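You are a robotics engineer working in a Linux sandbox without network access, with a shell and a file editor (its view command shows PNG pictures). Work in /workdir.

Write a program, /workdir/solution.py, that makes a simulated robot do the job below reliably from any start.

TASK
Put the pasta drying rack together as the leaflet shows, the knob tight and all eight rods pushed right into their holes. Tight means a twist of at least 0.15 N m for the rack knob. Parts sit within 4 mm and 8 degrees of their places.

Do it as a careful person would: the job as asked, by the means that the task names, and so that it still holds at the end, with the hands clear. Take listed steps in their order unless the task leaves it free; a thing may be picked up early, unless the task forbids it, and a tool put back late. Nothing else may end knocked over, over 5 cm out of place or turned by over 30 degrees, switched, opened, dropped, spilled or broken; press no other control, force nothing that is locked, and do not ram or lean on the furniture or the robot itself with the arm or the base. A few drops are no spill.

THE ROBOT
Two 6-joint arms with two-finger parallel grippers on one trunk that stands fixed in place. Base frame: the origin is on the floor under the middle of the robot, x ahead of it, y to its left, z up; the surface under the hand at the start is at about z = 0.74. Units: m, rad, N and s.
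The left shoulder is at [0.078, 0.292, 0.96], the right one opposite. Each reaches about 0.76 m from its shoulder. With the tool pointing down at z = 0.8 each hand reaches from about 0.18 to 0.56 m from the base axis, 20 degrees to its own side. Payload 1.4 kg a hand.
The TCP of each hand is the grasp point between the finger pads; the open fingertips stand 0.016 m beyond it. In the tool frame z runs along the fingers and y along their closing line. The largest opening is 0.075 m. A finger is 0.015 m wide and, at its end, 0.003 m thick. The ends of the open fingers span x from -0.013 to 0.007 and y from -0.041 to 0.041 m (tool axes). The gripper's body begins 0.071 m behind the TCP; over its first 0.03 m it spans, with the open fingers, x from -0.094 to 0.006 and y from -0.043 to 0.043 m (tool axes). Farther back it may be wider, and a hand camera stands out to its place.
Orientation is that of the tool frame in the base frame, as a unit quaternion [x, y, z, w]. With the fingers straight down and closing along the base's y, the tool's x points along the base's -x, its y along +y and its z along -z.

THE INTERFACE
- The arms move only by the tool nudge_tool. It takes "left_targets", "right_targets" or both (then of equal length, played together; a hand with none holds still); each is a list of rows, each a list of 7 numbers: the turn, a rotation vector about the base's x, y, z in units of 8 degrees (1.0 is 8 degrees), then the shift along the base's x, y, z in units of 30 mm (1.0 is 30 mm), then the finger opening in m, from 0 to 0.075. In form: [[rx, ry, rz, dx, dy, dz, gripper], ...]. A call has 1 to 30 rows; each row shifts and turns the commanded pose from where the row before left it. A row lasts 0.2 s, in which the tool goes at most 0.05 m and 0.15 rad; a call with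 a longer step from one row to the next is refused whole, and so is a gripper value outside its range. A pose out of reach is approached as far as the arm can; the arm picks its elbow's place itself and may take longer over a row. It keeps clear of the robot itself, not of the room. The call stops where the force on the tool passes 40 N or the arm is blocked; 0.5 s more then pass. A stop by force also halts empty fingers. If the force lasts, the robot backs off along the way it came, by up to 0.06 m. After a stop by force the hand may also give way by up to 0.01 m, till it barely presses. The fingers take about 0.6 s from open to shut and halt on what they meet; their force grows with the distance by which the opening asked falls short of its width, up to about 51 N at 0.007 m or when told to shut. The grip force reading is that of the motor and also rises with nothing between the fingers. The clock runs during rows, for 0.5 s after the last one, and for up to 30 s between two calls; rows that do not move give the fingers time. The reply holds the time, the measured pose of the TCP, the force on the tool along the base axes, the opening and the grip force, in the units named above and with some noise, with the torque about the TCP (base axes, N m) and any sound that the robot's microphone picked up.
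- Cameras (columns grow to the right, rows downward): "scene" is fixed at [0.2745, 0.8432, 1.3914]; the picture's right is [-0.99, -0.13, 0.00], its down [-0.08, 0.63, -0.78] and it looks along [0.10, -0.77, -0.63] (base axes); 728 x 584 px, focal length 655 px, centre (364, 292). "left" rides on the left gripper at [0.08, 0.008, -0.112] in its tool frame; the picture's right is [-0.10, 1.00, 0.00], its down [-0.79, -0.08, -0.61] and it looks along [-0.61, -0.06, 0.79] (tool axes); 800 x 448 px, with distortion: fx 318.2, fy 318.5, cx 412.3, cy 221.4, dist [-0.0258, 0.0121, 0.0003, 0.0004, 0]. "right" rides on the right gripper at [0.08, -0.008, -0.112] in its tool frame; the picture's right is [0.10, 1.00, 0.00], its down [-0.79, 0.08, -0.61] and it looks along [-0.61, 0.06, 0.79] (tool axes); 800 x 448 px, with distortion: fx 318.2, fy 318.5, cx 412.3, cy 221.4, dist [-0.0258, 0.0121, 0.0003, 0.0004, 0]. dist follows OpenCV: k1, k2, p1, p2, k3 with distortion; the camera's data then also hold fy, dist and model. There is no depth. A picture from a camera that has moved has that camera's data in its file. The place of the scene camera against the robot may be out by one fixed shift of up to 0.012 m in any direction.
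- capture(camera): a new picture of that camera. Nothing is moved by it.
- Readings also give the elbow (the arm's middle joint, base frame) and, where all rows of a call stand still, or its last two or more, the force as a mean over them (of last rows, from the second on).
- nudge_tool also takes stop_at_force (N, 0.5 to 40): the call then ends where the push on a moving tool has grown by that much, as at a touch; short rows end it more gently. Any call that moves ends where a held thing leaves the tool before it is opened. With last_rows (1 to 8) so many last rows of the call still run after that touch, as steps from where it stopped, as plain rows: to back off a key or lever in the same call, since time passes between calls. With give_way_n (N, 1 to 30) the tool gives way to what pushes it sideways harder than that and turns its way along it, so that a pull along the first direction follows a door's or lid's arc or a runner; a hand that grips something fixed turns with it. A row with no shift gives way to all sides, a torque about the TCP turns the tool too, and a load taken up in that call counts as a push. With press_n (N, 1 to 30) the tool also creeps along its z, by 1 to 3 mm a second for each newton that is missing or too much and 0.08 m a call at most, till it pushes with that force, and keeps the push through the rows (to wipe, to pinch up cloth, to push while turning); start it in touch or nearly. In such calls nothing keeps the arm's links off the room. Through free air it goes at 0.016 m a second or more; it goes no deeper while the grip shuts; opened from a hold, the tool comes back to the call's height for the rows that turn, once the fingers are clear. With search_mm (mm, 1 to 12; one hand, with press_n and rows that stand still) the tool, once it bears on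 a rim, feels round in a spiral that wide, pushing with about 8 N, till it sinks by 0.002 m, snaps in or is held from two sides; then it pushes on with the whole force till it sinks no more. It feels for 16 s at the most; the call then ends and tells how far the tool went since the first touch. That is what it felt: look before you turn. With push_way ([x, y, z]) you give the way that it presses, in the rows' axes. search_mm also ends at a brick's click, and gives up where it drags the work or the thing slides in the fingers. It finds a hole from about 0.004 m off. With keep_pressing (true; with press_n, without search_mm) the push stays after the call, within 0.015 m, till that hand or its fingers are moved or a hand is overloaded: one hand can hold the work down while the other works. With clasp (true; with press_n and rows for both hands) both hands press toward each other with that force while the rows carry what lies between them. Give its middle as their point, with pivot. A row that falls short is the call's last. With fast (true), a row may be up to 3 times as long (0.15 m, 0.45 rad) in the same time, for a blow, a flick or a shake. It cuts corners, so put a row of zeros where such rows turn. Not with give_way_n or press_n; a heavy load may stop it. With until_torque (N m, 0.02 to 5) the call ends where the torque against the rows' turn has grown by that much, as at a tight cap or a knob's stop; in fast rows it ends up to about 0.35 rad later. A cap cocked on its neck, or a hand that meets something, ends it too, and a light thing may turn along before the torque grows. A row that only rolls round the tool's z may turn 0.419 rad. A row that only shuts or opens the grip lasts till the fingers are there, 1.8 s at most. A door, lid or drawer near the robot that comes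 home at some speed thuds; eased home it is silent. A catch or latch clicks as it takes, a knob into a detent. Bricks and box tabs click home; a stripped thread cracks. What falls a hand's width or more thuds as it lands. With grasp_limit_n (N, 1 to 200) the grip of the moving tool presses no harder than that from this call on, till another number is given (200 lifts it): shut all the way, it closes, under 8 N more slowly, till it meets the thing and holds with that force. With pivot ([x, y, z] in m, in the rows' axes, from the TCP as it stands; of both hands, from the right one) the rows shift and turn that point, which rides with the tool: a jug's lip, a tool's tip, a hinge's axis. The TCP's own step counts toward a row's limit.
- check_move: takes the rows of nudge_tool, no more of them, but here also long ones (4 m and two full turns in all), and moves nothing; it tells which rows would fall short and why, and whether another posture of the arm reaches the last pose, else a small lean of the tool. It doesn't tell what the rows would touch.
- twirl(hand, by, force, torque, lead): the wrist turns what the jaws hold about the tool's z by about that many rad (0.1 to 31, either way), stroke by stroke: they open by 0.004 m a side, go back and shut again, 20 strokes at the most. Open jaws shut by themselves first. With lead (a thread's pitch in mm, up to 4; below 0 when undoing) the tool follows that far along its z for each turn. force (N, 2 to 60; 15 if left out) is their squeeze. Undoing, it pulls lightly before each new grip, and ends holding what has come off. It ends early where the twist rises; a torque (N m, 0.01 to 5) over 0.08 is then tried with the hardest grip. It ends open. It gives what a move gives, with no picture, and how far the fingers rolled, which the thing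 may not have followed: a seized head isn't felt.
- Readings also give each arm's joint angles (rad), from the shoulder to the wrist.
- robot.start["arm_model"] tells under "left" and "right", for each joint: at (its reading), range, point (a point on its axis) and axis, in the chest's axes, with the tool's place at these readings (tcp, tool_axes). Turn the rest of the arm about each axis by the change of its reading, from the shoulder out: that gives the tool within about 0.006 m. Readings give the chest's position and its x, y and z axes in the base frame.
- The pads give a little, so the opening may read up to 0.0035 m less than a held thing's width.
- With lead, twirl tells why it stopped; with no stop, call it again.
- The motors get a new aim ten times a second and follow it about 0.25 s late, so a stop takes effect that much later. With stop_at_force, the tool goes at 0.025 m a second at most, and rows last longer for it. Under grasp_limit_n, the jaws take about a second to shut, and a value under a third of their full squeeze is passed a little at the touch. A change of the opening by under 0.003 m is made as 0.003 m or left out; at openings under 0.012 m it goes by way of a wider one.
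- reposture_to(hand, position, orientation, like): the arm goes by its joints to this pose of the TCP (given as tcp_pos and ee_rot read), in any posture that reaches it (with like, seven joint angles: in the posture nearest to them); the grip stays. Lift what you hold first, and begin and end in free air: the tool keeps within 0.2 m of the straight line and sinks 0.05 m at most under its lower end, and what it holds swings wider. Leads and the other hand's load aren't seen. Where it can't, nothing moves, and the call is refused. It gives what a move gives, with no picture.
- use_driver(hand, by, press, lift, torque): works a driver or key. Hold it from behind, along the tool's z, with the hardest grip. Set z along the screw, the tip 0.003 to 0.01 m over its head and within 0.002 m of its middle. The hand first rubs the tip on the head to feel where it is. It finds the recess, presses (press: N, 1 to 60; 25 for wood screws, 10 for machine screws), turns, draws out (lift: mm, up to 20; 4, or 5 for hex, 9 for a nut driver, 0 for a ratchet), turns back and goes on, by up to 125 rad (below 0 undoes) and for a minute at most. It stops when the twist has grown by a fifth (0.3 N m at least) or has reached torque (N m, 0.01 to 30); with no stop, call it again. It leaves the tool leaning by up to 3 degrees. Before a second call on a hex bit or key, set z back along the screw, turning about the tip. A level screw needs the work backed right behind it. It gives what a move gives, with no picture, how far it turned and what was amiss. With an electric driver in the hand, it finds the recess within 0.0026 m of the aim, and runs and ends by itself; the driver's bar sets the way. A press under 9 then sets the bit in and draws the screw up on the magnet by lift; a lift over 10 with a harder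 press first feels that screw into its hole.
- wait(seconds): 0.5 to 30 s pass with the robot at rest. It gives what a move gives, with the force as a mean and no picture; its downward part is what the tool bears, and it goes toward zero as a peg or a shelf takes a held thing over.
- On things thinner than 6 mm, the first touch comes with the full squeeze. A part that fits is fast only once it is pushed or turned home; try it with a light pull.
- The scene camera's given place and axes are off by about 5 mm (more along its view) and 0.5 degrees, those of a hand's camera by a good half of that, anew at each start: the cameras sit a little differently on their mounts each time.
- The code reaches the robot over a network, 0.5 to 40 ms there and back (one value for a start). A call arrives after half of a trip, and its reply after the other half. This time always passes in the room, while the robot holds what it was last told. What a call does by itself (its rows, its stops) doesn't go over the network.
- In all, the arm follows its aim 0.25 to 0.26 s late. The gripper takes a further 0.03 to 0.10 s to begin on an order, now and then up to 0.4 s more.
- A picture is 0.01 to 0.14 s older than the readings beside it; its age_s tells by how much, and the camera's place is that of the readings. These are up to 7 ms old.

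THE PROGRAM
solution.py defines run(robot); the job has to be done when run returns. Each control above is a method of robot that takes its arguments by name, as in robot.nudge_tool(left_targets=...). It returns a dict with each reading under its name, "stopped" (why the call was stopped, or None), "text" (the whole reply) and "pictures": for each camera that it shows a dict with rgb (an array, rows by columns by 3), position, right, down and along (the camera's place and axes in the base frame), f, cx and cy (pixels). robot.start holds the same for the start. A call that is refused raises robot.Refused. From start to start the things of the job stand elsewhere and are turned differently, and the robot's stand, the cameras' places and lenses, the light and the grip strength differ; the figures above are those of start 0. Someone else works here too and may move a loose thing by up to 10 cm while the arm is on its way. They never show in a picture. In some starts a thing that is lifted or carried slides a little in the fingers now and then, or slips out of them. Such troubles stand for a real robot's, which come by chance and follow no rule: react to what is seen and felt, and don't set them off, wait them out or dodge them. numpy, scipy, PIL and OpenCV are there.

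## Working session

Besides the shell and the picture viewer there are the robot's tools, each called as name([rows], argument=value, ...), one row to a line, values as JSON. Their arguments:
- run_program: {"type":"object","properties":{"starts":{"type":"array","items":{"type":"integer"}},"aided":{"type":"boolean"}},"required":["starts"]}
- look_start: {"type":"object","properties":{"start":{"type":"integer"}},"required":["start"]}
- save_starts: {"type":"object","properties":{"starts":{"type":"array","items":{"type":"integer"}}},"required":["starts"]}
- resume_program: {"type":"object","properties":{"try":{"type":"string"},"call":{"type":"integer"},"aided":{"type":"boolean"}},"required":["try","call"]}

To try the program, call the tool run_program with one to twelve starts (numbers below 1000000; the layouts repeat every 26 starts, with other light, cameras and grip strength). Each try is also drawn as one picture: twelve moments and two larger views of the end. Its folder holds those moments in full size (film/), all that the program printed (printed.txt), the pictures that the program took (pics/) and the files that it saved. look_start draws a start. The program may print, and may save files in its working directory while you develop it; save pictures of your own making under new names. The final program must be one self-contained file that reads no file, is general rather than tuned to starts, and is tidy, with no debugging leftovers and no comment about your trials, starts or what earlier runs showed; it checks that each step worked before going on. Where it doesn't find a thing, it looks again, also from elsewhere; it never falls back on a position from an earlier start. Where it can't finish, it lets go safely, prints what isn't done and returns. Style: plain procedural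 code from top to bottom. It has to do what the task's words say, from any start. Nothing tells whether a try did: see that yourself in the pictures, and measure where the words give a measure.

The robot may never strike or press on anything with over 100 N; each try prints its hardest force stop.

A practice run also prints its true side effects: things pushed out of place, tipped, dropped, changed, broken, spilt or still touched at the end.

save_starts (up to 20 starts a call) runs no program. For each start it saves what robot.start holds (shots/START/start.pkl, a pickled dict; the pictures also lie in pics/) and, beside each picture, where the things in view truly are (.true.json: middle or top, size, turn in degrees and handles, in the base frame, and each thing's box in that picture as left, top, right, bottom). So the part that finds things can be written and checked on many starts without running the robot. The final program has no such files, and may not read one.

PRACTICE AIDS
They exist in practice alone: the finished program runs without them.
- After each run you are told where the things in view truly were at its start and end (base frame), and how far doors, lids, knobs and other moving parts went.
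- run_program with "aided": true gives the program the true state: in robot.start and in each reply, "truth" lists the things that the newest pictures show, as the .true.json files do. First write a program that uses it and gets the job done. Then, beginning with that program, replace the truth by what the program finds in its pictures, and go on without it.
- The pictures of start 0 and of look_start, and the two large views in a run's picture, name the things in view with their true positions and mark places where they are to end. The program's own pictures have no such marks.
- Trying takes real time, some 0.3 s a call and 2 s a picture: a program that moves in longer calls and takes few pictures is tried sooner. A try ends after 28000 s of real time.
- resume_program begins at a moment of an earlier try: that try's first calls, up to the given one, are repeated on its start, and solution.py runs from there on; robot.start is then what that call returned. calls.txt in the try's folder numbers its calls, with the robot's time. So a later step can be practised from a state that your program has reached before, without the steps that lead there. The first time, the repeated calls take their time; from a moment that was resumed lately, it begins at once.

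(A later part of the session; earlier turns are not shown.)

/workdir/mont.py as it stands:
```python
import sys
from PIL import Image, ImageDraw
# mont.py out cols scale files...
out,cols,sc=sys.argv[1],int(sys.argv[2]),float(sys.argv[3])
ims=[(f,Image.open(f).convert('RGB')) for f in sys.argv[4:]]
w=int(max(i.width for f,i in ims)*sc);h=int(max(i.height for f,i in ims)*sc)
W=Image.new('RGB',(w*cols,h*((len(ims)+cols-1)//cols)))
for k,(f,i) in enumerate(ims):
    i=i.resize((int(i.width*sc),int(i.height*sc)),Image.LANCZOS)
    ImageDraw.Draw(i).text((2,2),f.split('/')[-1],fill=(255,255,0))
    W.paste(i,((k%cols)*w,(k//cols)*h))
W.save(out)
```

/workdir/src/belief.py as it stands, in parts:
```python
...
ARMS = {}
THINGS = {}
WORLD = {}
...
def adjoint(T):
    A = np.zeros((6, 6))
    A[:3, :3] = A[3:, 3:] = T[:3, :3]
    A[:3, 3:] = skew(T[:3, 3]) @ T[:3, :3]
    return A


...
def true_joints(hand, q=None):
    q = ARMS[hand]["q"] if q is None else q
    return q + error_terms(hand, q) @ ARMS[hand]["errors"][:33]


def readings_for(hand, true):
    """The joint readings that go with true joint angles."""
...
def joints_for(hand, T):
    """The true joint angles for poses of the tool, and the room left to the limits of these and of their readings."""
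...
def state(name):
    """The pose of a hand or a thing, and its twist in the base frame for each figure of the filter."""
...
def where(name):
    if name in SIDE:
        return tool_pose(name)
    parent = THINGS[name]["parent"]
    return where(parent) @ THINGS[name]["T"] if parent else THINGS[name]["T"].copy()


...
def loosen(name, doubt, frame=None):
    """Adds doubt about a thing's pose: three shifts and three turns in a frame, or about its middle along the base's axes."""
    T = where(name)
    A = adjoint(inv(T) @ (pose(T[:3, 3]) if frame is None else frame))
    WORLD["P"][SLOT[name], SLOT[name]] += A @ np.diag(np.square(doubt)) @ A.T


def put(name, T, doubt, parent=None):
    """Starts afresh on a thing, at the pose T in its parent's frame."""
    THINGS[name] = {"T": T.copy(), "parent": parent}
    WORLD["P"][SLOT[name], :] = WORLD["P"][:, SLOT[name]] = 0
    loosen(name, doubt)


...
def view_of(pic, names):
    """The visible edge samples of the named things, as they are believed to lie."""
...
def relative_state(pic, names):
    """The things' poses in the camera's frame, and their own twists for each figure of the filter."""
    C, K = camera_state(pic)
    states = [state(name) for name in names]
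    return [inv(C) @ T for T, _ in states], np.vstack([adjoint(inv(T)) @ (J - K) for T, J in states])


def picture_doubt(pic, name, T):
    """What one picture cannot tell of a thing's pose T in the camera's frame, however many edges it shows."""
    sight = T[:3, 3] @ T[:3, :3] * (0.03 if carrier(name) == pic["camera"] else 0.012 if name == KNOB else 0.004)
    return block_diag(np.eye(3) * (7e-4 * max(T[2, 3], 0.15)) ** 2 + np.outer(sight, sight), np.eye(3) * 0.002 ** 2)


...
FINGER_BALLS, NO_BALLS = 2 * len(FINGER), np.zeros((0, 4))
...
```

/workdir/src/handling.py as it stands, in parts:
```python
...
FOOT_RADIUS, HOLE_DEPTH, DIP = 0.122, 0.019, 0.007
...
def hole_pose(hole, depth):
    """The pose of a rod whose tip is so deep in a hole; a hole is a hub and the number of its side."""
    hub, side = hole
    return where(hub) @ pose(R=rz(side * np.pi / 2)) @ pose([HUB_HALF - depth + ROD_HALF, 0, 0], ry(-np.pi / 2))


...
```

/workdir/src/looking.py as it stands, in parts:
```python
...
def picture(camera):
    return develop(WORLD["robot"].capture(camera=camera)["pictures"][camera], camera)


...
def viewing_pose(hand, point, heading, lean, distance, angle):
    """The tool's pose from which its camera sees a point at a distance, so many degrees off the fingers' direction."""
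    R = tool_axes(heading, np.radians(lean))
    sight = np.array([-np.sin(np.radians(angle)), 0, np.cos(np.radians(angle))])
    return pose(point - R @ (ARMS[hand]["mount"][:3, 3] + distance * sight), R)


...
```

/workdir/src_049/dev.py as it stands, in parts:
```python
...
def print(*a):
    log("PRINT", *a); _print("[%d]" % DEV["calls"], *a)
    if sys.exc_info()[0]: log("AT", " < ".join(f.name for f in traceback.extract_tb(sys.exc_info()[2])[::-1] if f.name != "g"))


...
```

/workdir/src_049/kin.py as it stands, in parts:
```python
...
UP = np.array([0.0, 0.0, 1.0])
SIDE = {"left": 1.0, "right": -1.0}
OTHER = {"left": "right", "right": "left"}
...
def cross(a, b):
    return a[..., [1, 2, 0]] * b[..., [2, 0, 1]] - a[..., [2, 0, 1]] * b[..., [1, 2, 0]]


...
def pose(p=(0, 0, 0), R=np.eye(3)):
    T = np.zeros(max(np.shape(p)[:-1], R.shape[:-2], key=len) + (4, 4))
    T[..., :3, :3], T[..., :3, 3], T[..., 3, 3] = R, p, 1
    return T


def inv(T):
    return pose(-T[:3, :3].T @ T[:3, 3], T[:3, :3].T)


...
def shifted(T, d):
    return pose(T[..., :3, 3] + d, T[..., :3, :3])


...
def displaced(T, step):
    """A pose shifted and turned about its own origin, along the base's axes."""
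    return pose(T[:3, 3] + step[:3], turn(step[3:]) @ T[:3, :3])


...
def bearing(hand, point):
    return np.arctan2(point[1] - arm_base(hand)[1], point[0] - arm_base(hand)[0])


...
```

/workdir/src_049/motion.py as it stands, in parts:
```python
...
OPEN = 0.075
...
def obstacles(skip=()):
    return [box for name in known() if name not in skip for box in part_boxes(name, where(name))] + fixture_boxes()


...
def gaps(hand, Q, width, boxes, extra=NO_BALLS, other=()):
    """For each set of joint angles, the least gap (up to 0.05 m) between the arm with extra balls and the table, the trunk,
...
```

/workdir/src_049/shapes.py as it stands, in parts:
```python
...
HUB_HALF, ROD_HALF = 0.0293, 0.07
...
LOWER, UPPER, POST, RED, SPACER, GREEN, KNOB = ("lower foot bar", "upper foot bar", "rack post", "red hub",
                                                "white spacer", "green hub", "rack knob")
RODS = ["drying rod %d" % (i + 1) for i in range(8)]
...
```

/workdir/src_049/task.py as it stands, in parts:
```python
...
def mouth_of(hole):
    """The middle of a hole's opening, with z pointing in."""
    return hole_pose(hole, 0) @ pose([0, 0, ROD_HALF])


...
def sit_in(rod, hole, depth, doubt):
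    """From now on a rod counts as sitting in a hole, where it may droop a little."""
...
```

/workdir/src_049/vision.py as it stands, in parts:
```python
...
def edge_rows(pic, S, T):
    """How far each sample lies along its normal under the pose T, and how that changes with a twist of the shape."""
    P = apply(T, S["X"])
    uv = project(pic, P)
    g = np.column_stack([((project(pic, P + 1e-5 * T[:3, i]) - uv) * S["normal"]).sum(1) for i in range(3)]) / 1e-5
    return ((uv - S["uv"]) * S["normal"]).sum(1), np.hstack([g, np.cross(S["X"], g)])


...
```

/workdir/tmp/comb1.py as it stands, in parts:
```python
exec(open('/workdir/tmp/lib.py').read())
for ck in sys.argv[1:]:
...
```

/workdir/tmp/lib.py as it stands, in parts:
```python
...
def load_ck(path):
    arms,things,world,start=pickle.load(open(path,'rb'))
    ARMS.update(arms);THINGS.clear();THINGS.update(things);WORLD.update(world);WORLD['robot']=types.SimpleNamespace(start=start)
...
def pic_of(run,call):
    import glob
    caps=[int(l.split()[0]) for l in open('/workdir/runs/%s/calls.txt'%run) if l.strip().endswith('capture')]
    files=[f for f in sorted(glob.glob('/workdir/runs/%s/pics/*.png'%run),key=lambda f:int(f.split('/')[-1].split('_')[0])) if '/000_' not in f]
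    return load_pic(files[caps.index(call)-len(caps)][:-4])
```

```bash
cd /workdir && grep -n "def gripper_solids" -B2 -A14 src/*.py; grep -n "^def solid" -A10 src/*.py; grep -n "^def part_boxes" -A12 src/*.py; grep -n "^def box_distance" -A12 src/*.py; grep -n "^def rod_shape" -A12 src/*.py;  grep -n "^def shake_rack" -A32 src/task.py; grep -n "^def backed\|^def shifted\|^def bearing\|^def swung" -A4 src/*.py; grep -n "AGREES *[,=]" src/*.py | head -3
```

```text
src/shapes.py-145-
src/shapes.py-146-@lru_cache(maxsize=None)
src/shapes.py:147:def gripper_solids(width):
src/shapes.py-148-    """What the fingers and the gripper's body can hide, in the tool frame."""
src/shapes.py-149-    finger = [(-0.007, 0, 0.016), (0.006, 0, 0.016), (-0.007, 0.003, 0.016), (0.006, 0.003, 0.016),
src/shapes.py-150-              (0.007, 0, -0.068), (-0.074, 0, -0.068), (0.007, 0.03, -0.068), (-0.074, 0.03, -0.068)]
src/shapes.py-151-    bodies = [solid([(x, s * (width / 2 + y), z) for x, y, z in finger]) for s in (-1, 1)]
src/shapes.py-152-    return np.array(bodies + [solid([(x, y, z) for x in (-0.096, 0.007) for y in (-0.046, 0.046) for z in (-0.062, -0.105)])])
src/shapes.py-153-
src/shapes.py-154-
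src/shapes.py-155-LOWER, UPPER, POST, RED, SPACER, GREEN, KNOB = ("lower foot bar", "upper foot bar", "rack post", "red hub",
src/shapes.py-156-                                                "white spacer", "green hub", "rack knob")
src/shapes.py-157-RODS = ["drying rod %d" % (i + 1) for i in range(8)]
src/shapes.py-158-SHAPES = {LOWER: bar_shape(True), UPPER: bar_shape(False), POST: post_shape(), RED: hub_shape("red", 0.0083),
src/shapes.py-159-          SPACER: spacer_shape(), GREEN: hub_shape("green", 0.0059), KNOB: knob_shape(), **dict.fromkeys(RODS, rod_shape())}
src/shapes.py:10:def solid(corners):
src/shapes.py-11-    """The half-spaces of a convex body, repeated to a fixed count."""
src/shapes.py-12-    planes = ConvexHull(np.array(corners, float)).equations
src/shapes.py-13-    return np.resize(planes[np.unique(planes.round(5) + 0.0, axis=0, return_index=True)[1]], (10, 4))
src/shapes.py-14-
src/shapes.py-15-
src/shapes.py-16-def ring(half, z, angle=0.0, count=4):
src/shapes.py-17-    a = angle + (np.arange(count) + 0.5) * 2 * np.pi / count
src/shapes.py-18-    r = half / np.cos(np.pi / count)
src/shapes.py-19-    return np.column_stack([r * np.cos(a), r * np.sin(a), np.full(count, z)])
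src/shapes.py-20-
src/finding.py:184:def part_boxes(name, T, grow=0.0):
src/finding.py-185-    return [(T @ pose(box[:3]), box[3:] + grow) for box in SHAPES[name]["boxes"]]
src/finding.py-186-
src/finding.py-187-
src/finding.py-188-def box_distance(points, boxes, reach=0.11):
src/finding.py-189-    """The signed distance from each point to the nearest of the boxes, up to a reach."""
src/finding.py-190-    flat = np.reshape(points, (-1, 3))
src/finding.py-191-    nearest, heights = np.full(len(flat), reach), flat[:, 2].copy()
src/finding.py-192-    for T, half in boxes:
src/finding.py-193-        span = np.abs(T[:3, :3]) @ half + reach
src/finding.py-194-        near = np.flatnonzero(np.abs(heights - T[2, 3]) < span[2])
src/finding.py-195-        near = near[np.abs(flat[near, 1] - T[1, 3]) < span[1]]
src/finding.py-196-        if len(near):
src/finding.py:188:def box_distance(points, boxes, reach=0.11):
src/finding.py-189-    """The signed distance from each point to the nearest of the boxes, up to a reach."""
src/finding.py-190-    flat = np.reshape(points, (-1, 3))
src/finding.py-191-    nearest, heights = np.full(len(flat), reach), flat[:, 2].copy()
src/finding.py-192-    for T, half in boxes:
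src/finding.py-193-        span = np.abs(T[:3, :3]) @ half + reach
src/finding.py-194-        near = np.flatnonzero(np.abs(heights - T[2, 3]) < span[2])
src/finding.py-195-        near = near[np.abs(flat[near, 1] - T[1, 3]) < span[1]]
src/finding.py-196-        if len(near):
src/finding.py-197-            x, y, z = np.abs(T[:3, :3].T @ (flat[near] - T[:3, 3]).T) - half[:, None]
src/finding.py-198-            outside = np.sqrt(np.maximum(x, 0) ** 2 + np.maximum(y, 0) ** 2 + np.maximum(z, 0) ** 2)
src/finding.py-199-            nearest[near] = np.minimum(nearest[near], outside + np.minimum(np.maximum(x, np.maximum(y, z)), 0))
src/finding.py-200-    return nearest.reshape(np.shape(points)[:-1])
src/shapes.py:131:def rod_shape():
src/shapes.py-132-    """A rod along its own z."""
src/shapes.py-133-    shape = new_shape("wood", [[0, 0, 0, 0.005, 0.005, ROD_HALF]])
src/shapes.py-134-    r, c = 0.005, 0.0016
src/shapes.py-135-    add_lathe(shape, [(r, c - ROD_HALF), (r, ROD_HALF - c)])
src/shapes.py-136-    for s in (-1, 1):
src/shapes.py-137-        add_rim(shape, ring(r - c, s * ROD_HALF, count=10), s * UP, bevel=1.0)
src/shapes.py-138-        corners = ring(r, s * (ROD_HALF - c), count=10)
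src/shapes.py-139-        for a, b in zip(corners, np.roll(corners, 1, 0)):
src/shapes.py-140-            out = unit((a + b) * [1, 1, 0])
src/shapes.py-141-            add_edge(shape, a, b, out, out + s * UP)
src/shapes.py-142-    shape["solids"].append(solid(np.vstack([ring(0.0043, c - ROD_HALF, count=8), ring(0.0043, ROD_HALF - c, count=8)])))
src/shapes.py-143-    return finished(shape)
34:def shake_rack(shift, tilt):
35-    """Adds doubt about the rack after a touch: its foot may have slid, and its post may lean in its loose seat."""
36-    loosen(LOWER, [shift, shift, 0, 0, 0, 8 * shift])
37-    if POST in WORLD["rack"]:
38-        loosen(POST, [0.0002, 0.0002, 0, tilt, tilt, 0.004], pose(apply(where(POST), [0, 0, -0.12])))
39-
40-
41-def relocate_rack(pic, poses):
42-    """Tries other poses for the foot, with all that stands on it, and takes the one with which the picture agrees best, if it agrees well."""
43-    parts, saved, fits = WORLD["rack"] + list(WORLD["holes"].values()), snapshot(), []
44-    for T in poses:
45-        THINGS[LOWER]["T"] = T
46-        scores = list(fit_picture(pic, parts)[0].values()) or [0.0]
47-        fits.append((np.sum(scores) - 0.5 * len(scores), np.mean(scores), where(LOWER)))
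48-        restore(saved)
49-    _, score, T = max(fits, key=lambda fit: fit[0])
50-    if score > 0.72:
51-        THINGS[LOWER]["T"] = WORLD["site"] = T
52-        measure(pic, parts)
53-    return score > 0.72
54-
55-
56-def off_seat(name):
57-    """How a part lies against its seat: sideways, in height and in angle."""
58-    step = step_between(nearest_turn(name, seat(name)), where(name))
59-    return np.hypot(step[0], step[1]), step[2], np.linalg.norm(step[3:])
60-
61-
62-def seated(name):
63-    aside, height, angle = off_seat(name)
64-    return aside < 0.003 and abs(height) < (KNOB_STARTED if name == KNOB else 0.0025) and angle < (0.25 if name == KNOB else 0.11)
65-
66-
src/kin.py:62:def shifted(T, d):
src/kin.py-63-    return pose(T[..., :3, 3] + d, T[..., :3, :3])
src/kin.py-64-
src/kin.py-65-
src/kin.py:66:def backed(T, distance):
src/kin.py-67-    return shifted(T, -distance * T[..., :3, 2])
src/kin.py-68-
src/kin.py-69-
src/kin.py:70:def swung(T, centre, angle):
src/kin.py-71-    """A pose turned about the upright line through a centre."""
src/kin.py-72-    return pose(centre, rz(angle)) @ pose(-centre) @ T
src/kin.py-73-
src/kin.py-74-
--
src/kin.py:106:def bearing(hand, point):
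src/kin.py-107-    return np.arctan2(point[1] - arm_base(hand)[1], point[0] - arm_base(hand)[0])
src/kin.py-108-
src/kin.py-109-
src/kin.py-110-def chain(hand, q):
src/looking.py:7:AGREES, ABSENT = 0.62, 0.35
```

```bash
cd /workdir && ls runs/049_start120/ov | tail -4; python3 mont.py tmp/m.png 1 1 runs/049_start120/ov/568_left.jpg runs/049_start120/ov/571_right.jpg
```

```text
564_right.jpg
565_scene.jpg
568_left.jpg
571_right.jpg
```

View /workdir/tmp/m.png

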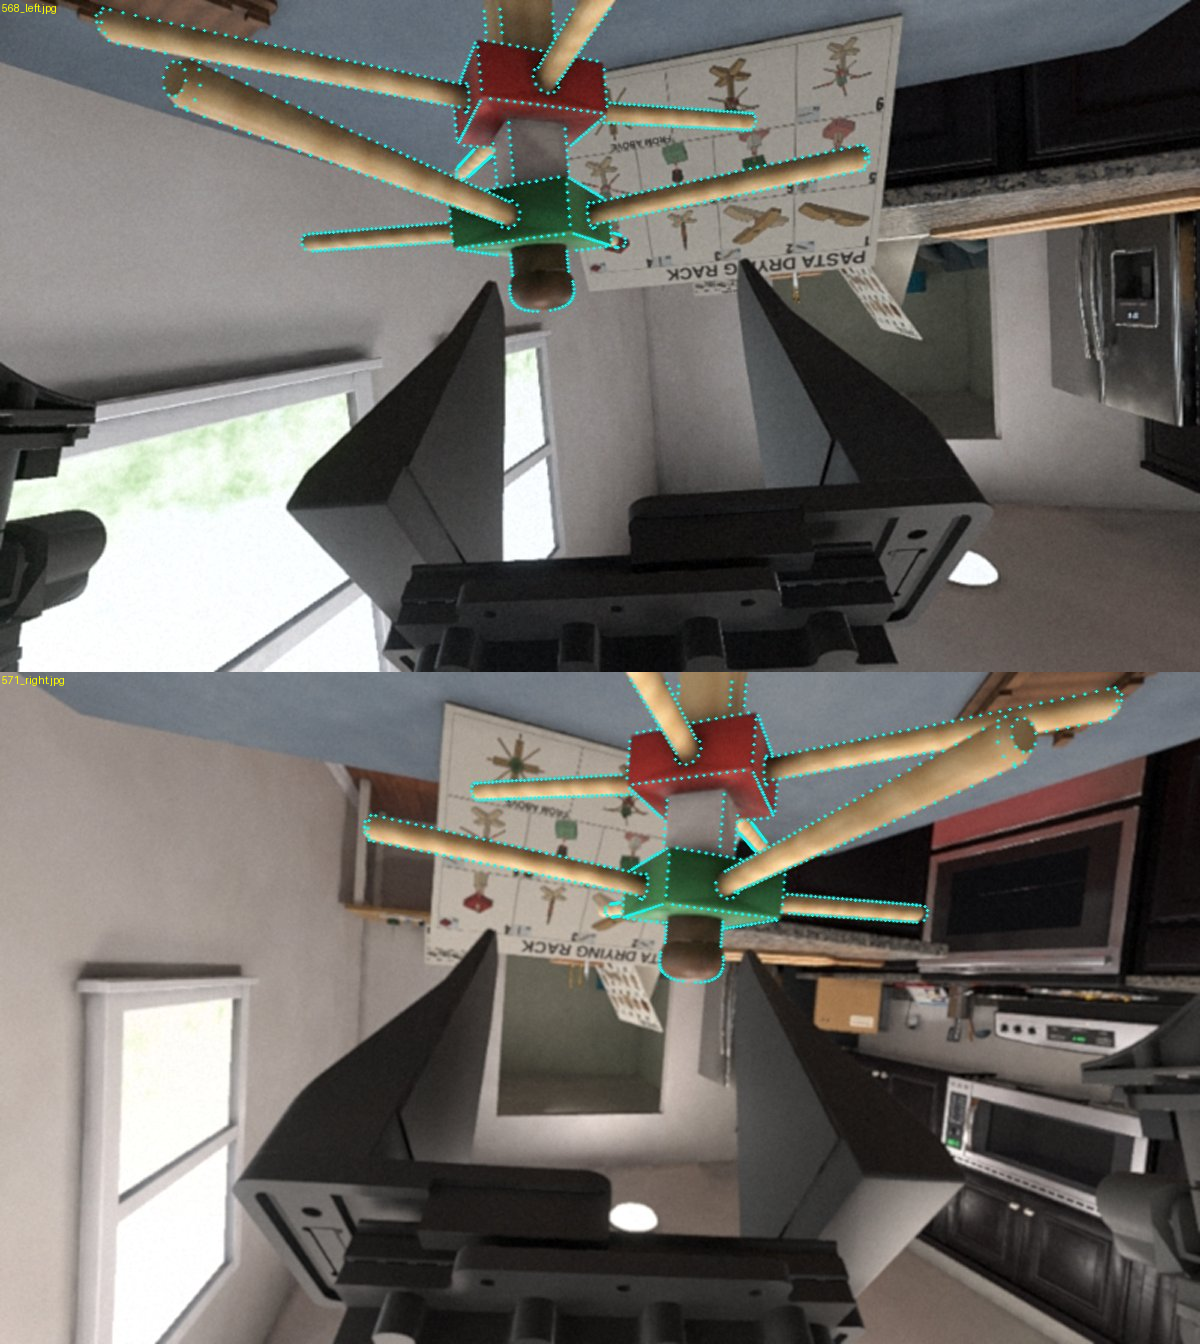

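```bash
cd /workdir && cp -r src src_056 && cat > tmp/view1.py <<'EOF'
exec(open('/workdir/tmp/lib.py').read())
def lateral_std(views):
    P0=WORLD['P'].copy(); q0={h:ARMS[h]['q'] for h in SIDE}
    P=P0.copy()
    for hand,q in views:
        ARMS[hand]['q']=readings_for(hand,q); ARMS[hand]['width']=OPEN
        pic=dict(WORLD['robot'].start['pictures'][hand],camera=hand)
        V=view_of(pic,RODS+[RED,GREEN,POST,KNOB,SPACER]); names=list(V)
        poses,A=relative_state(pic,names)
        H=block_diag(*[(lambda J,w:J.T@(J*w[:,None]))(edge_rows(pic,V[n],T)[1],0.6*V[n]['weight']/0.64) for n,T in zip(names,poses)])
        floor=block_diag(*[picture_doubt(pic,n,T) for n,T in zip(names,poses)])
        gain=np.linalg.inv(np.eye(len(H))+H@(A@P@A.T+floor)); AP=A@P; P=P-AP.T@gain@H@AP
        ARMS[hand]['q']=q0[hand]
    out=[]
    for hole,rod in sorted(WORLD['holes'].items()):
        T,J=state(rod); _,K=state(hole[0]); A=adjoint(inv(pose(T[:3,3],hole_pose(hole,0)[:3,:3])))@(J-K)
        out.append(1e3*np.sqrt((A@P@A.T)[1,1]))
    return np.array(out)
for ck in sys.argv[1:]:
    load_ck('/workdir/runs/'+ck)
    for hole,rod in WORLD['holes'].items():
        sit_in(rod,hole,HOLE_DEPTH,0.002); loosen(rod,[0,0,0,0,0,0.03],pose(mouth_of(hole)[:3,3]))
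    print(ck,where(RED)[:3,3],lateral_std([]))
    for lean,dist,swing,angle in product((10,25,40,55,70),(0.24,0.3,0.38),(0,),(17,25)):
        vs=[];rooms=[]
        for hand in SIDE:
            point=where(SPACER)[:3,3]
            T=viewing_pose(hand,point,bearing(hand,point)+np.radians(swing*SIDE[hand]),lean,dist,angle)
            Q,room=joints_for(hand,T[None]); rooms.append(room[0]); vs.append((hand,Q[0]))
            rooms.append(gaps(hand,Q,OPEN,obstacles(),NO_BALLS,[true_joints(OTHER[hand])])[0])
        print(lean,dist,swing,angle,np.round(rooms,2),lateral_std(vs).round(2) if min(rooms)>0.02 else '')
EOF
OMP_NUM_THREADS=1 python3 tmp/view1.py 049_start124/ck/580.pkl
```

```text
049_start124/ck/580.pkl [0.424 0.006 0.93 ] [1.971 1.971 1.971 1.971 1.971 1.971 1.971 1.971]
10 0.24 0 17 [-1.24  0.03 -1.41  0.03] 
10 0.24 0 25 [-0.42  0.03 -0.58  0.04] 
10 0.3 0 17 [-1.66  0.05 -1.81  0.05] 
10 0.3 0 25 [-0.63  0.05 -0.77  0.05] 
10 0.38 0 17 [-2.46  0.05 -2.6   0.05] 
10 0.38 0 25 [-1.16  0.05 -1.29  0.05] 
25 0.24 0 17 [0.13 0.03 0.11 0.03] [0.82 0.22 0.82 0.33 0.63 0.55 0.56 0.62]
25 0.24 0 25 [0.21 0.04 0.2  0.04] [0.79 0.23 0.79 0.47 0.74 0.3  0.32 0.72]
25 0.3 0 17 [0.03 0.05 0.   0.05] 
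25 0.3 0 25 [0.21 0.05 0.2  0.05] [0.92 0.27 0.93 0.42 0.83 0.29 0.29 0.81]
25 0.38 0 17 [-0.35  0.05 -0.41  0.05] 
25 0.38 0 25 [0.01 0.05 0.01 0.05] 
40 0.24 0 17 [0.3  0.04 0.3  0.05] [0.56 0.24 0.55 0.31 0.82 0.63 0.69 0.81]
40 0.24 0 25 [0.35 0.02 0.35 0.02] [1.   0.27 0.99 1.64 0.9  0.27 0.28 0.88]
40 0.3 0 17 [0.31 0.05 0.3  0.05] [0.49 0.27 0.5  0.35 0.93 0.47 0.51 0.91]
40 0.3 0 25 [0.37 0.05 0.36 0.05] [1.18 0.3  1.19 0.59 1.1  0.27 0.27 1.08]
40 0.38 0 17 [0.29 0.05 0.29 0.05] [0.57 0.3  0.57 0.39 1.03 0.38 0.4  1.02]
40 0.38 0 25 [0.37 0.05 0.37 0.05] [0.62 0.33 0.63 0.52 1.45 0.28 0.28 1.23]
55 0.24 0 17 [0.43 0.03 0.42 0.03] [0.47 0.31 0.48 0.38 0.93 0.51 0.6  0.91]
55 0.24 0 25 [0.47 0.01 0.46 0.01] 
55 0.3 0 17 [0.45 0.05 0.44 0.05] [0.53 0.32 0.54 0.43 1.09 0.34 0.38 1.06]
55 0.3 0 25 [0.49 0.05 0.49 0.05] [1.21 0.36 0.96 0.93 1.17 0.24 0.25 1.15]
55 0.38 0 17 [0.45 0.05 0.44 0.05] [0.61 0.34 0.62 0.49 1.24 0.3  0.32 1.21]
55 0.38 0 25 [0.51 0.   0.5  0.01] 
70 0.24 0 17 [0.53 0.02 0.53 0.02] 
70 0.24 0 25 [0.42 0.02 0.45 0.02] 
70 0.3 0 17 [0.42 0.05 0.43 0.05] [0.65 0.37 0.66 0.51 1.2  0.25 0.28 1.17]
70 0.3 0 25 [0.26 0.03 0.27 0.03] [0.56 0.36 0.56 0.43 1.22 0.26 0.26 1.2 ]
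70 0.38 0 17 [ 0.33 -0.02  0.38 -0.01] 
70 0.38 0 25 [ 0.16 -0.02  0.16 -0.01] 
```

```bash
cd /workdir && python3 - <<'EOF'
s=open('tmp/view1.py').read()
s=s[:s.index('for ck in sys.argv')]+'''
def reset(sag):
    for hole,rod in WORLD['holes'].items():
        middle = mouth_of(hole) @ pose([0, 0, HOLE_DEPTH / 2])
        T = displaced(middle, np.append(np.zeros(3), 0.055 * np.cross(middle[:3, 2], UP))) @ pose([0, 0, HOLE_DEPTH / 2 - ROD_HALF])
        put(rod, inv(where(hole[0])) @ T, np.zeros(6), hole[0])
        loosen(rod, [0.0002, 0.0003, 0.002, 0.035, sag, 0], middle)
def views(spec):
    vs=[]
    for lean,dist,swing,angle,dx,dy in spec:
        for hand in SIDE:
            point=where(SPACER)[:3,3]+[dx,dy*SIDE[hand],0]
            T=viewing_pose(hand,point,bearing(hand,point)+np.radians(swing*SIDE[hand]),lean,dist,angle)
            Q,room=joints_for(hand,T[None])
            if room[0]<0.08 or gaps(hand,Q,OPEN,obstacles(),NO_BALLS)[0]<0.02: return None
            vs.append((hand,Q[0]))
    return vs
if __name__=='__main__':
  for ck in sys.argv[1:]:
    load_ck('/workdir/runs/'+ck); reset(0.008)
    print(ck,[(h[0][0],int(np.degrees(np.arctan2(*(-hole_pose(h,0)[1::-1,2]))))) for h in sorted(WORLD['holes'])])
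    res=[]
    for spec in product((25,32,40,55),(0.24,0.3,0.38),(0,30,-30,55,-55),(17,25),(0,),(0,0.06)):
        vs=views([spec])
        if vs: res.append((lateral_std(vs),spec))
    res.sort(key=lambda r:(r[0]**4).sum())
    for r in res[:14]: print(r[1],r[0].round(2))
    pairs=[]
    for i,a in enumerate(res):
        for b in res[:i]:
            pairs.append((((1/(1/a[0]**2+1/b[0]**2))**2).sum(),a[1],b[1]))
    for p in sorted(pairs)[:10]: print(p[1:],lateral_std(views(p[1:])).round(2))
'''
open('tmp/view2.py','w').write(s)
EOF
OMP_NUM_THREADS=1 python3 tmp/view2.py 049_start124/ck/580.pkl  049_start120/ck/572.pkl
```

```text
049_start124/ck/580.pkl [('g', 91), ('g', -178), ('g', -88), ('g', 1), ('r', 46), ('r', 136), ('r', -133), ('r', -43)]
(40, 0.24, -55, 25, 0, 0) [0.27 0.35 0.26 0.36 0.27 0.27 0.27 0.28]
(40, 0.24, -55, 17, 0, 0) [0.27 0.31 0.26 0.32 0.35 0.27 0.28 0.37]
(25, 0.3, -30, 25, 0, 0) [0.32 0.3  0.32 0.34 0.33 0.26 0.26 0.33]
(32, 0.3, -30, 17, 0, 0) [0.33 0.29 0.33 0.33 0.31 0.31 0.33 0.31]
(40, 0.24, -55, 17, 0, 0.06) [0.28 0.38 0.28 0.39 0.3  0.29 0.29 0.3 ]
(32, 0.24, -55, 25, 0, 0.06) [0.28 0.39 0.28 0.4  0.34 0.3  0.3  0.35]
(55, 0.24, -55, 17, 0, 0) [0.28 0.38 0.27 0.39 0.37 0.29 0.3  0.39]
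(25, 0.24, 30, 17, 0, 0.06) [0.4  0.24 0.4  0.27 0.32 0.39 0.4  0.32]
(55, 0.24, -55, 25, 0, 0) [0.29 0.41 0.27 0.43 0.34 0.34 0.34 0.34]
(40, 0.24, -55, 25, 0, 0.06) [0.29 0.44 0.28 0.44 0.34 0.33 0.32 0.34]
(25, 0.24, -30, 25, 0, 0) [0.29 0.26 0.29 0.3  0.51 0.24 0.25 0.5 ]
(25, 0.24, -30, 17, 0, 0.06) [0.31 0.29 0.31 0.44 0.33 0.25 0.25 0.54]
(55, 0.24, -55, 17, 0, 0.06) [0.29 0.48 0.29 0.48 0.36 0.35 0.35 0.36]
(32, 0.24, -30, 17, 0, 0) [0.3  0.26 0.3  0.29 0.31 0.35 0.37 0.59]
((40, 0.24, -55, 17, 0, 0), (40, 0.24, -55, 25, 0, 0)) [0.23 0.28 0.22 0.28 0.23 0.22 0.22 0.23]
((25, 0.3, -30, 25, 0, 0), (40, 0.24, -55, 25, 0, 0)) [0.22 0.27 0.22 0.29 0.24 0.22 0.22 0.24]
((32, 0.3, -30, 17, 0, 0), (40, 0.24, -55, 25, 0, 0)) [0.22 0.26 0.22 0.29 0.24 0.22 0.22 0.24]
((25, 0.24, -30, 25, 0, 0), (40, 0.24, -55, 25, 0, 0)) [0.21 0.24 0.21 0.27 0.24 0.21 0.21 0.24]
((25, 0.24, 30, 17, 0, 0.06), (40, 0.24, -55, 25, 0, 0)) [0.21 0.22 0.21 0.25 0.22 0.21 0.21 0.23]
((32, 0.24, -30, 17, 0, 0), (40, 0.24, -55, 25, 0, 0)) [0.2  0.24 0.2  0.26 0.23 0.21 0.21 0.25]
((25, 0.3, -30, 25, 0, 0), (40, 0.24, -55, 17, 0, 0)) [0.22 0.26 0.22 0.27 0.24 0.21 0.22 0.24]
((32, 0.3, -30, 17, 0, 0), (40, 0.24, -55, 17, 0, 0)) [0.22 0.25 0.22 0.27 0.24 0.23 0.23 0.24]
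((40, 0.24, -55, 17, 0, 0.06), (40, 0.24, -55, 25, 0, 0)) [0.24 0.31 0.23 0.32 0.24 0.24 0.24 0.24]
((40, 0.24, -55, 17, 0, 0.06), (40, 0.24, -55, 17, 0, 0)) [0.23 0.28 0.22 0.29 0.24 0.23 0.23 0.24]
049_start120/ck/572.pkl [('g', 90), ('g', -179), ('g', -89), ('g', 0), ('r', 135), ('r', -134), ('r', -44), ('r', 45)]
(32, 0.24, -55, 25, 0, 0) [0.27 0.32 0.27 0.31 0.26 0.26 0.26 0.26]
(25, 0.24, -30, 17, 0, 0) [0.28 0.25 0.28 0.28 0.32 0.31 0.27 0.27]
(40, 0.24, -55, 25, 0, 0) [0.28 0.35 0.29 0.35 0.27 0.27 0.27 0.27]
(32, 0.24, -30, 17, 0, 0) [0.29 0.26 0.29 0.3  0.34 0.34 0.32 0.3 ]
(40, 0.24, -30, 25, 0, 0) [0.34 0.33 0.32 0.36 0.25 0.25 0.29 0.28]
(32, 0.3, -30, 17, 0, 0) [0.31 0.3  0.31 0.33 0.31 0.31 0.31 0.31]
(32, 0.24, -30, 17, 0, 0.06) [0.31 0.31 0.31 0.37 0.26 0.26 0.33 0.33]
(32, 0.3, -30, 25, 0, 0) [0.32 0.33 0.31 0.37 0.27 0.26 0.32 0.33]
(40, 0.24, -55, 17, 0, 0.06) [0.29 0.38 0.28 0.38 0.29 0.29 0.3  0.3 ]
(40, 0.24, -55, 17, 0, 0) [0.27 0.31 0.28 0.31 0.26 0.26 0.39 0.41]
(40, 0.24, -30, 17, 0, 0) [0.31 0.29 0.3  0.32 0.36 0.35 0.32 0.31]
(40, 0.3, -30, 17, 0, 0) [0.33 0.32 0.32 0.36 0.32 0.31 0.32 0.33]
(40, 0.24, -30, 17, 0, 0.06) [0.34 0.35 0.33 0.4  0.26 0.26 0.31 0.31]
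(40, 0.3, -30, 25, 0, 0) [0.34 0.38 0.33 0.41 0.27 0.27 0.32 0.32]
((25, 0.24, -30, 17, 0, 0), (32, 0.24, -55, 25, 0, 0)) [0.21 0.22 0.2  0.24 0.2  0.2  0.21 0.21]
((40, 0.24, -55, 25, 0, 0), (25, 0.24, -30, 17, 0, 0)) [0.21 0.23 0.21 0.25 0.21 0.21 0.21 0.21]
((32, 0.24, -30, 17, 0, 0), (32, 0.24, -55, 25, 0, 0)) [0.21 0.23 0.21 0.25 0.21 0.21 0.22 0.22]
((40, 0.24, -30, 25, 0, 0), (25, 0.24, -30, 17, 0, 0)) [0.24 0.22 0.24 0.25 0.2  0.2  0.22 0.22]
((40, 0.24, -55, 25, 0, 0), (32, 0.24, -55, 25, 0, 0)) [0.23 0.28 0.23 0.27 0.22 0.22 0.21 0.21]
((40, 0.24, -55, 17, 0, 0), (25, 0.24, -30, 17, 0, 0)) [0.21 0.22 0.21 0.24 0.21 0.21 0.23 0.23]
((40, 0.24, -55, 17, 0, 0), (32, 0.24, -55, 25, 0, 0)) [0.23 0.26 0.23 0.26 0.21 0.21 0.22 0.22]
((32, 0.24, -30, 17, 0, 0.06), (25, 0.24, -30, 17, 0, 0)) [0.23 0.22 0.23 0.25 0.21 0.21 0.23 0.23]
((40, 0.24, -30, 25, 0, 0), (32, 0.24, -55, 25, 0, 0)) [0.22 0.27 0.21 0.28 0.21 0.21 0.22 0.22]
((25, 0.24, -30, 25, 0, 0), (32, 0.24, -55, 25, 0, 0)) [0.21 0.24 0.21 0.26 0.2  0.2  0.22 0.22]
```

```bash
cd /workdir && cat > tmp/view3.py <<'EOF'
__name__='x'
exec(open('/workdir/tmp/view2.py').read())
for ck in sys.argv[1:]:
  for dx,dy in ((-0.06,0),(0,0),(0.05,0.03),(0.09,-0.04)):
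    load_ck('/workdir/runs/'+ck); THINGS[LOWER]['T']=shifted(THINGS[LOWER]['T'],np.array([dx,dy,0]))
    vs=[];txt=[]
    for hand in SIDE:
        spec=list(product((90,75,60,45),(34,42,50),(0.24,0.28)))
        poses = np.array([viewing_pose(hand, where(SPACER)[:3, 3], -SIDE[hand] * np.radians(h), l, d, 22) for h,l,d in spec])
        Q, room = joints_for(hand, poses); g=gaps(hand,Q,OPEN,obstacles())
        i=np.flatnonzero((room>0.08)&(g>0.025))[0]; vs.append((hand,Q[i])); txt.append((spec[i],round(g[i],3)))
    for sag in (0.008,0.02):
        reset(sag); print(where(RED)[:2,3],txt,sag,lateral_std(vs).round(2))
EOF
OMP_NUM_THREADS=1 python3 tmp/view3.py 049_start124/ck/580.pkl  049_start133/ck/585.pkl
```

```text
[0.364 0.006] [((90, 34, 0.24), np.float64(0.043)), ((90, 34, 0.24), np.float64(0.046))] 0.008 [0.26 0.31 0.25 0.32 0.28 0.26 0.26 0.28]
[0.364 0.006] [((90, 34, 0.24), np.float64(0.043)), ((90, 34, 0.24), np.float64(0.046))] 0.02 [0.26 0.31 0.26 0.32 0.28 0.26 0.26 0.28]
[0.424 0.006] [((90, 34, 0.24), np.float64(0.043)), ((90, 34, 0.24), np.float64(0.046))] 0.008 [0.26 0.31 0.25 0.32 0.28 0.26 0.26 0.28]
[0.424 0.006] [((90, 34, 0.24), np.float64(0.043)), ((90, 34, 0.24), np.float64(0.046))] 0.02 [0.26 0.31 0.26 0.32 0.28 0.26 0.26 0.28]
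[0.474 0.036] [((90, 42, 0.24), np.float64(0.04)), ((90, 42, 0.24), np.float64(0.039))] 0.008 [0.26 0.34 0.26 0.35 0.29 0.27 0.27 0.29]
[0.474 0.036] [((90, 42, 0.24), np.float64(0.04)), ((90, 42, 0.24), np.float64(0.039))] 0.02 [0.26 0.34 0.26 0.35 0.29 0.27 0.27 0.29]
[ 0.514 -0.034] [((90, 50, 0.24), np.float64(0.033)), ((75, 42, 0.24), np.float64(0.031))] 0.008 [0.25 0.36 0.4  0.37 0.3  0.28 0.27 0.3 ]
[ 0.514 -0.034] [((90, 50, 0.24), np.float64(0.033)), ((75, 42, 0.24), np.float64(0.031))] 0.02 [0.25 0.36 0.53 0.37 0.3  0.28 0.27 0.3 ]
[0.363 0.025] [((90, 34, 0.24), np.float64(0.044)), ((90, 34, 0.24), np.float64(0.045))] 0.008 [0.26 0.3  0.25 0.31 0.26 0.26 0.28 0.28]
[0.363 0.025] [((90, 34, 0.24), np.float64(0.044)), ((90, 34, 0.24), np.float64(0.045))] 0.02 [0.26 0.3  0.25 0.31 0.26 0.26 0.28 0.28]
[0.423 0.025] [((90, 34, 0.24), np.float64(0.044)), ((90, 34, 0.24), np.float64(0.045))] 0.008 [0.26 0.3  0.25 0.31 0.26 0.26 0.28 0.28]
[0.423 0.025] [((90, 34, 0.24), np.float64(0.044)), ((90, 34, 0.24), np.float64(0.045))] 0.02 [0.26 0.3  0.25 0.31 0.26 0.26 0.28 0.28]
[0.473 0.055] [((90, 42, 0.24), np.float64(0.039)), ((90, 42, 0.24), np.float64(0.04))] 0.008 [0.26 0.34 0.25 0.35 0.27 0.27 0.29 0.29]
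[0.473 0.055] [((90, 42, 0.24), np.float64(0.039)), ((90, 42, 0.24), np.float64(0.04))] 0.02 [0.26 0.34 0.26 0.35 0.27 0.27 0.29 0.29]
[ 0.513 -0.015] [((90, 50, 0.24), np.float64(0.031)), ((90, 50, 0.24), np.float64(0.032))] 0.008 [0.27 0.38 0.26 0.39 0.3  0.3  0.32 0.32]
[ 0.513 -0.015] [((90, 50, 0.24), np.float64(0.031)), ((90, 50, 0.24), np.float64(0.032))] 0.02 [0.27 0.38 0.26 0.39 0.3  0.3  0.32 0.32]
```

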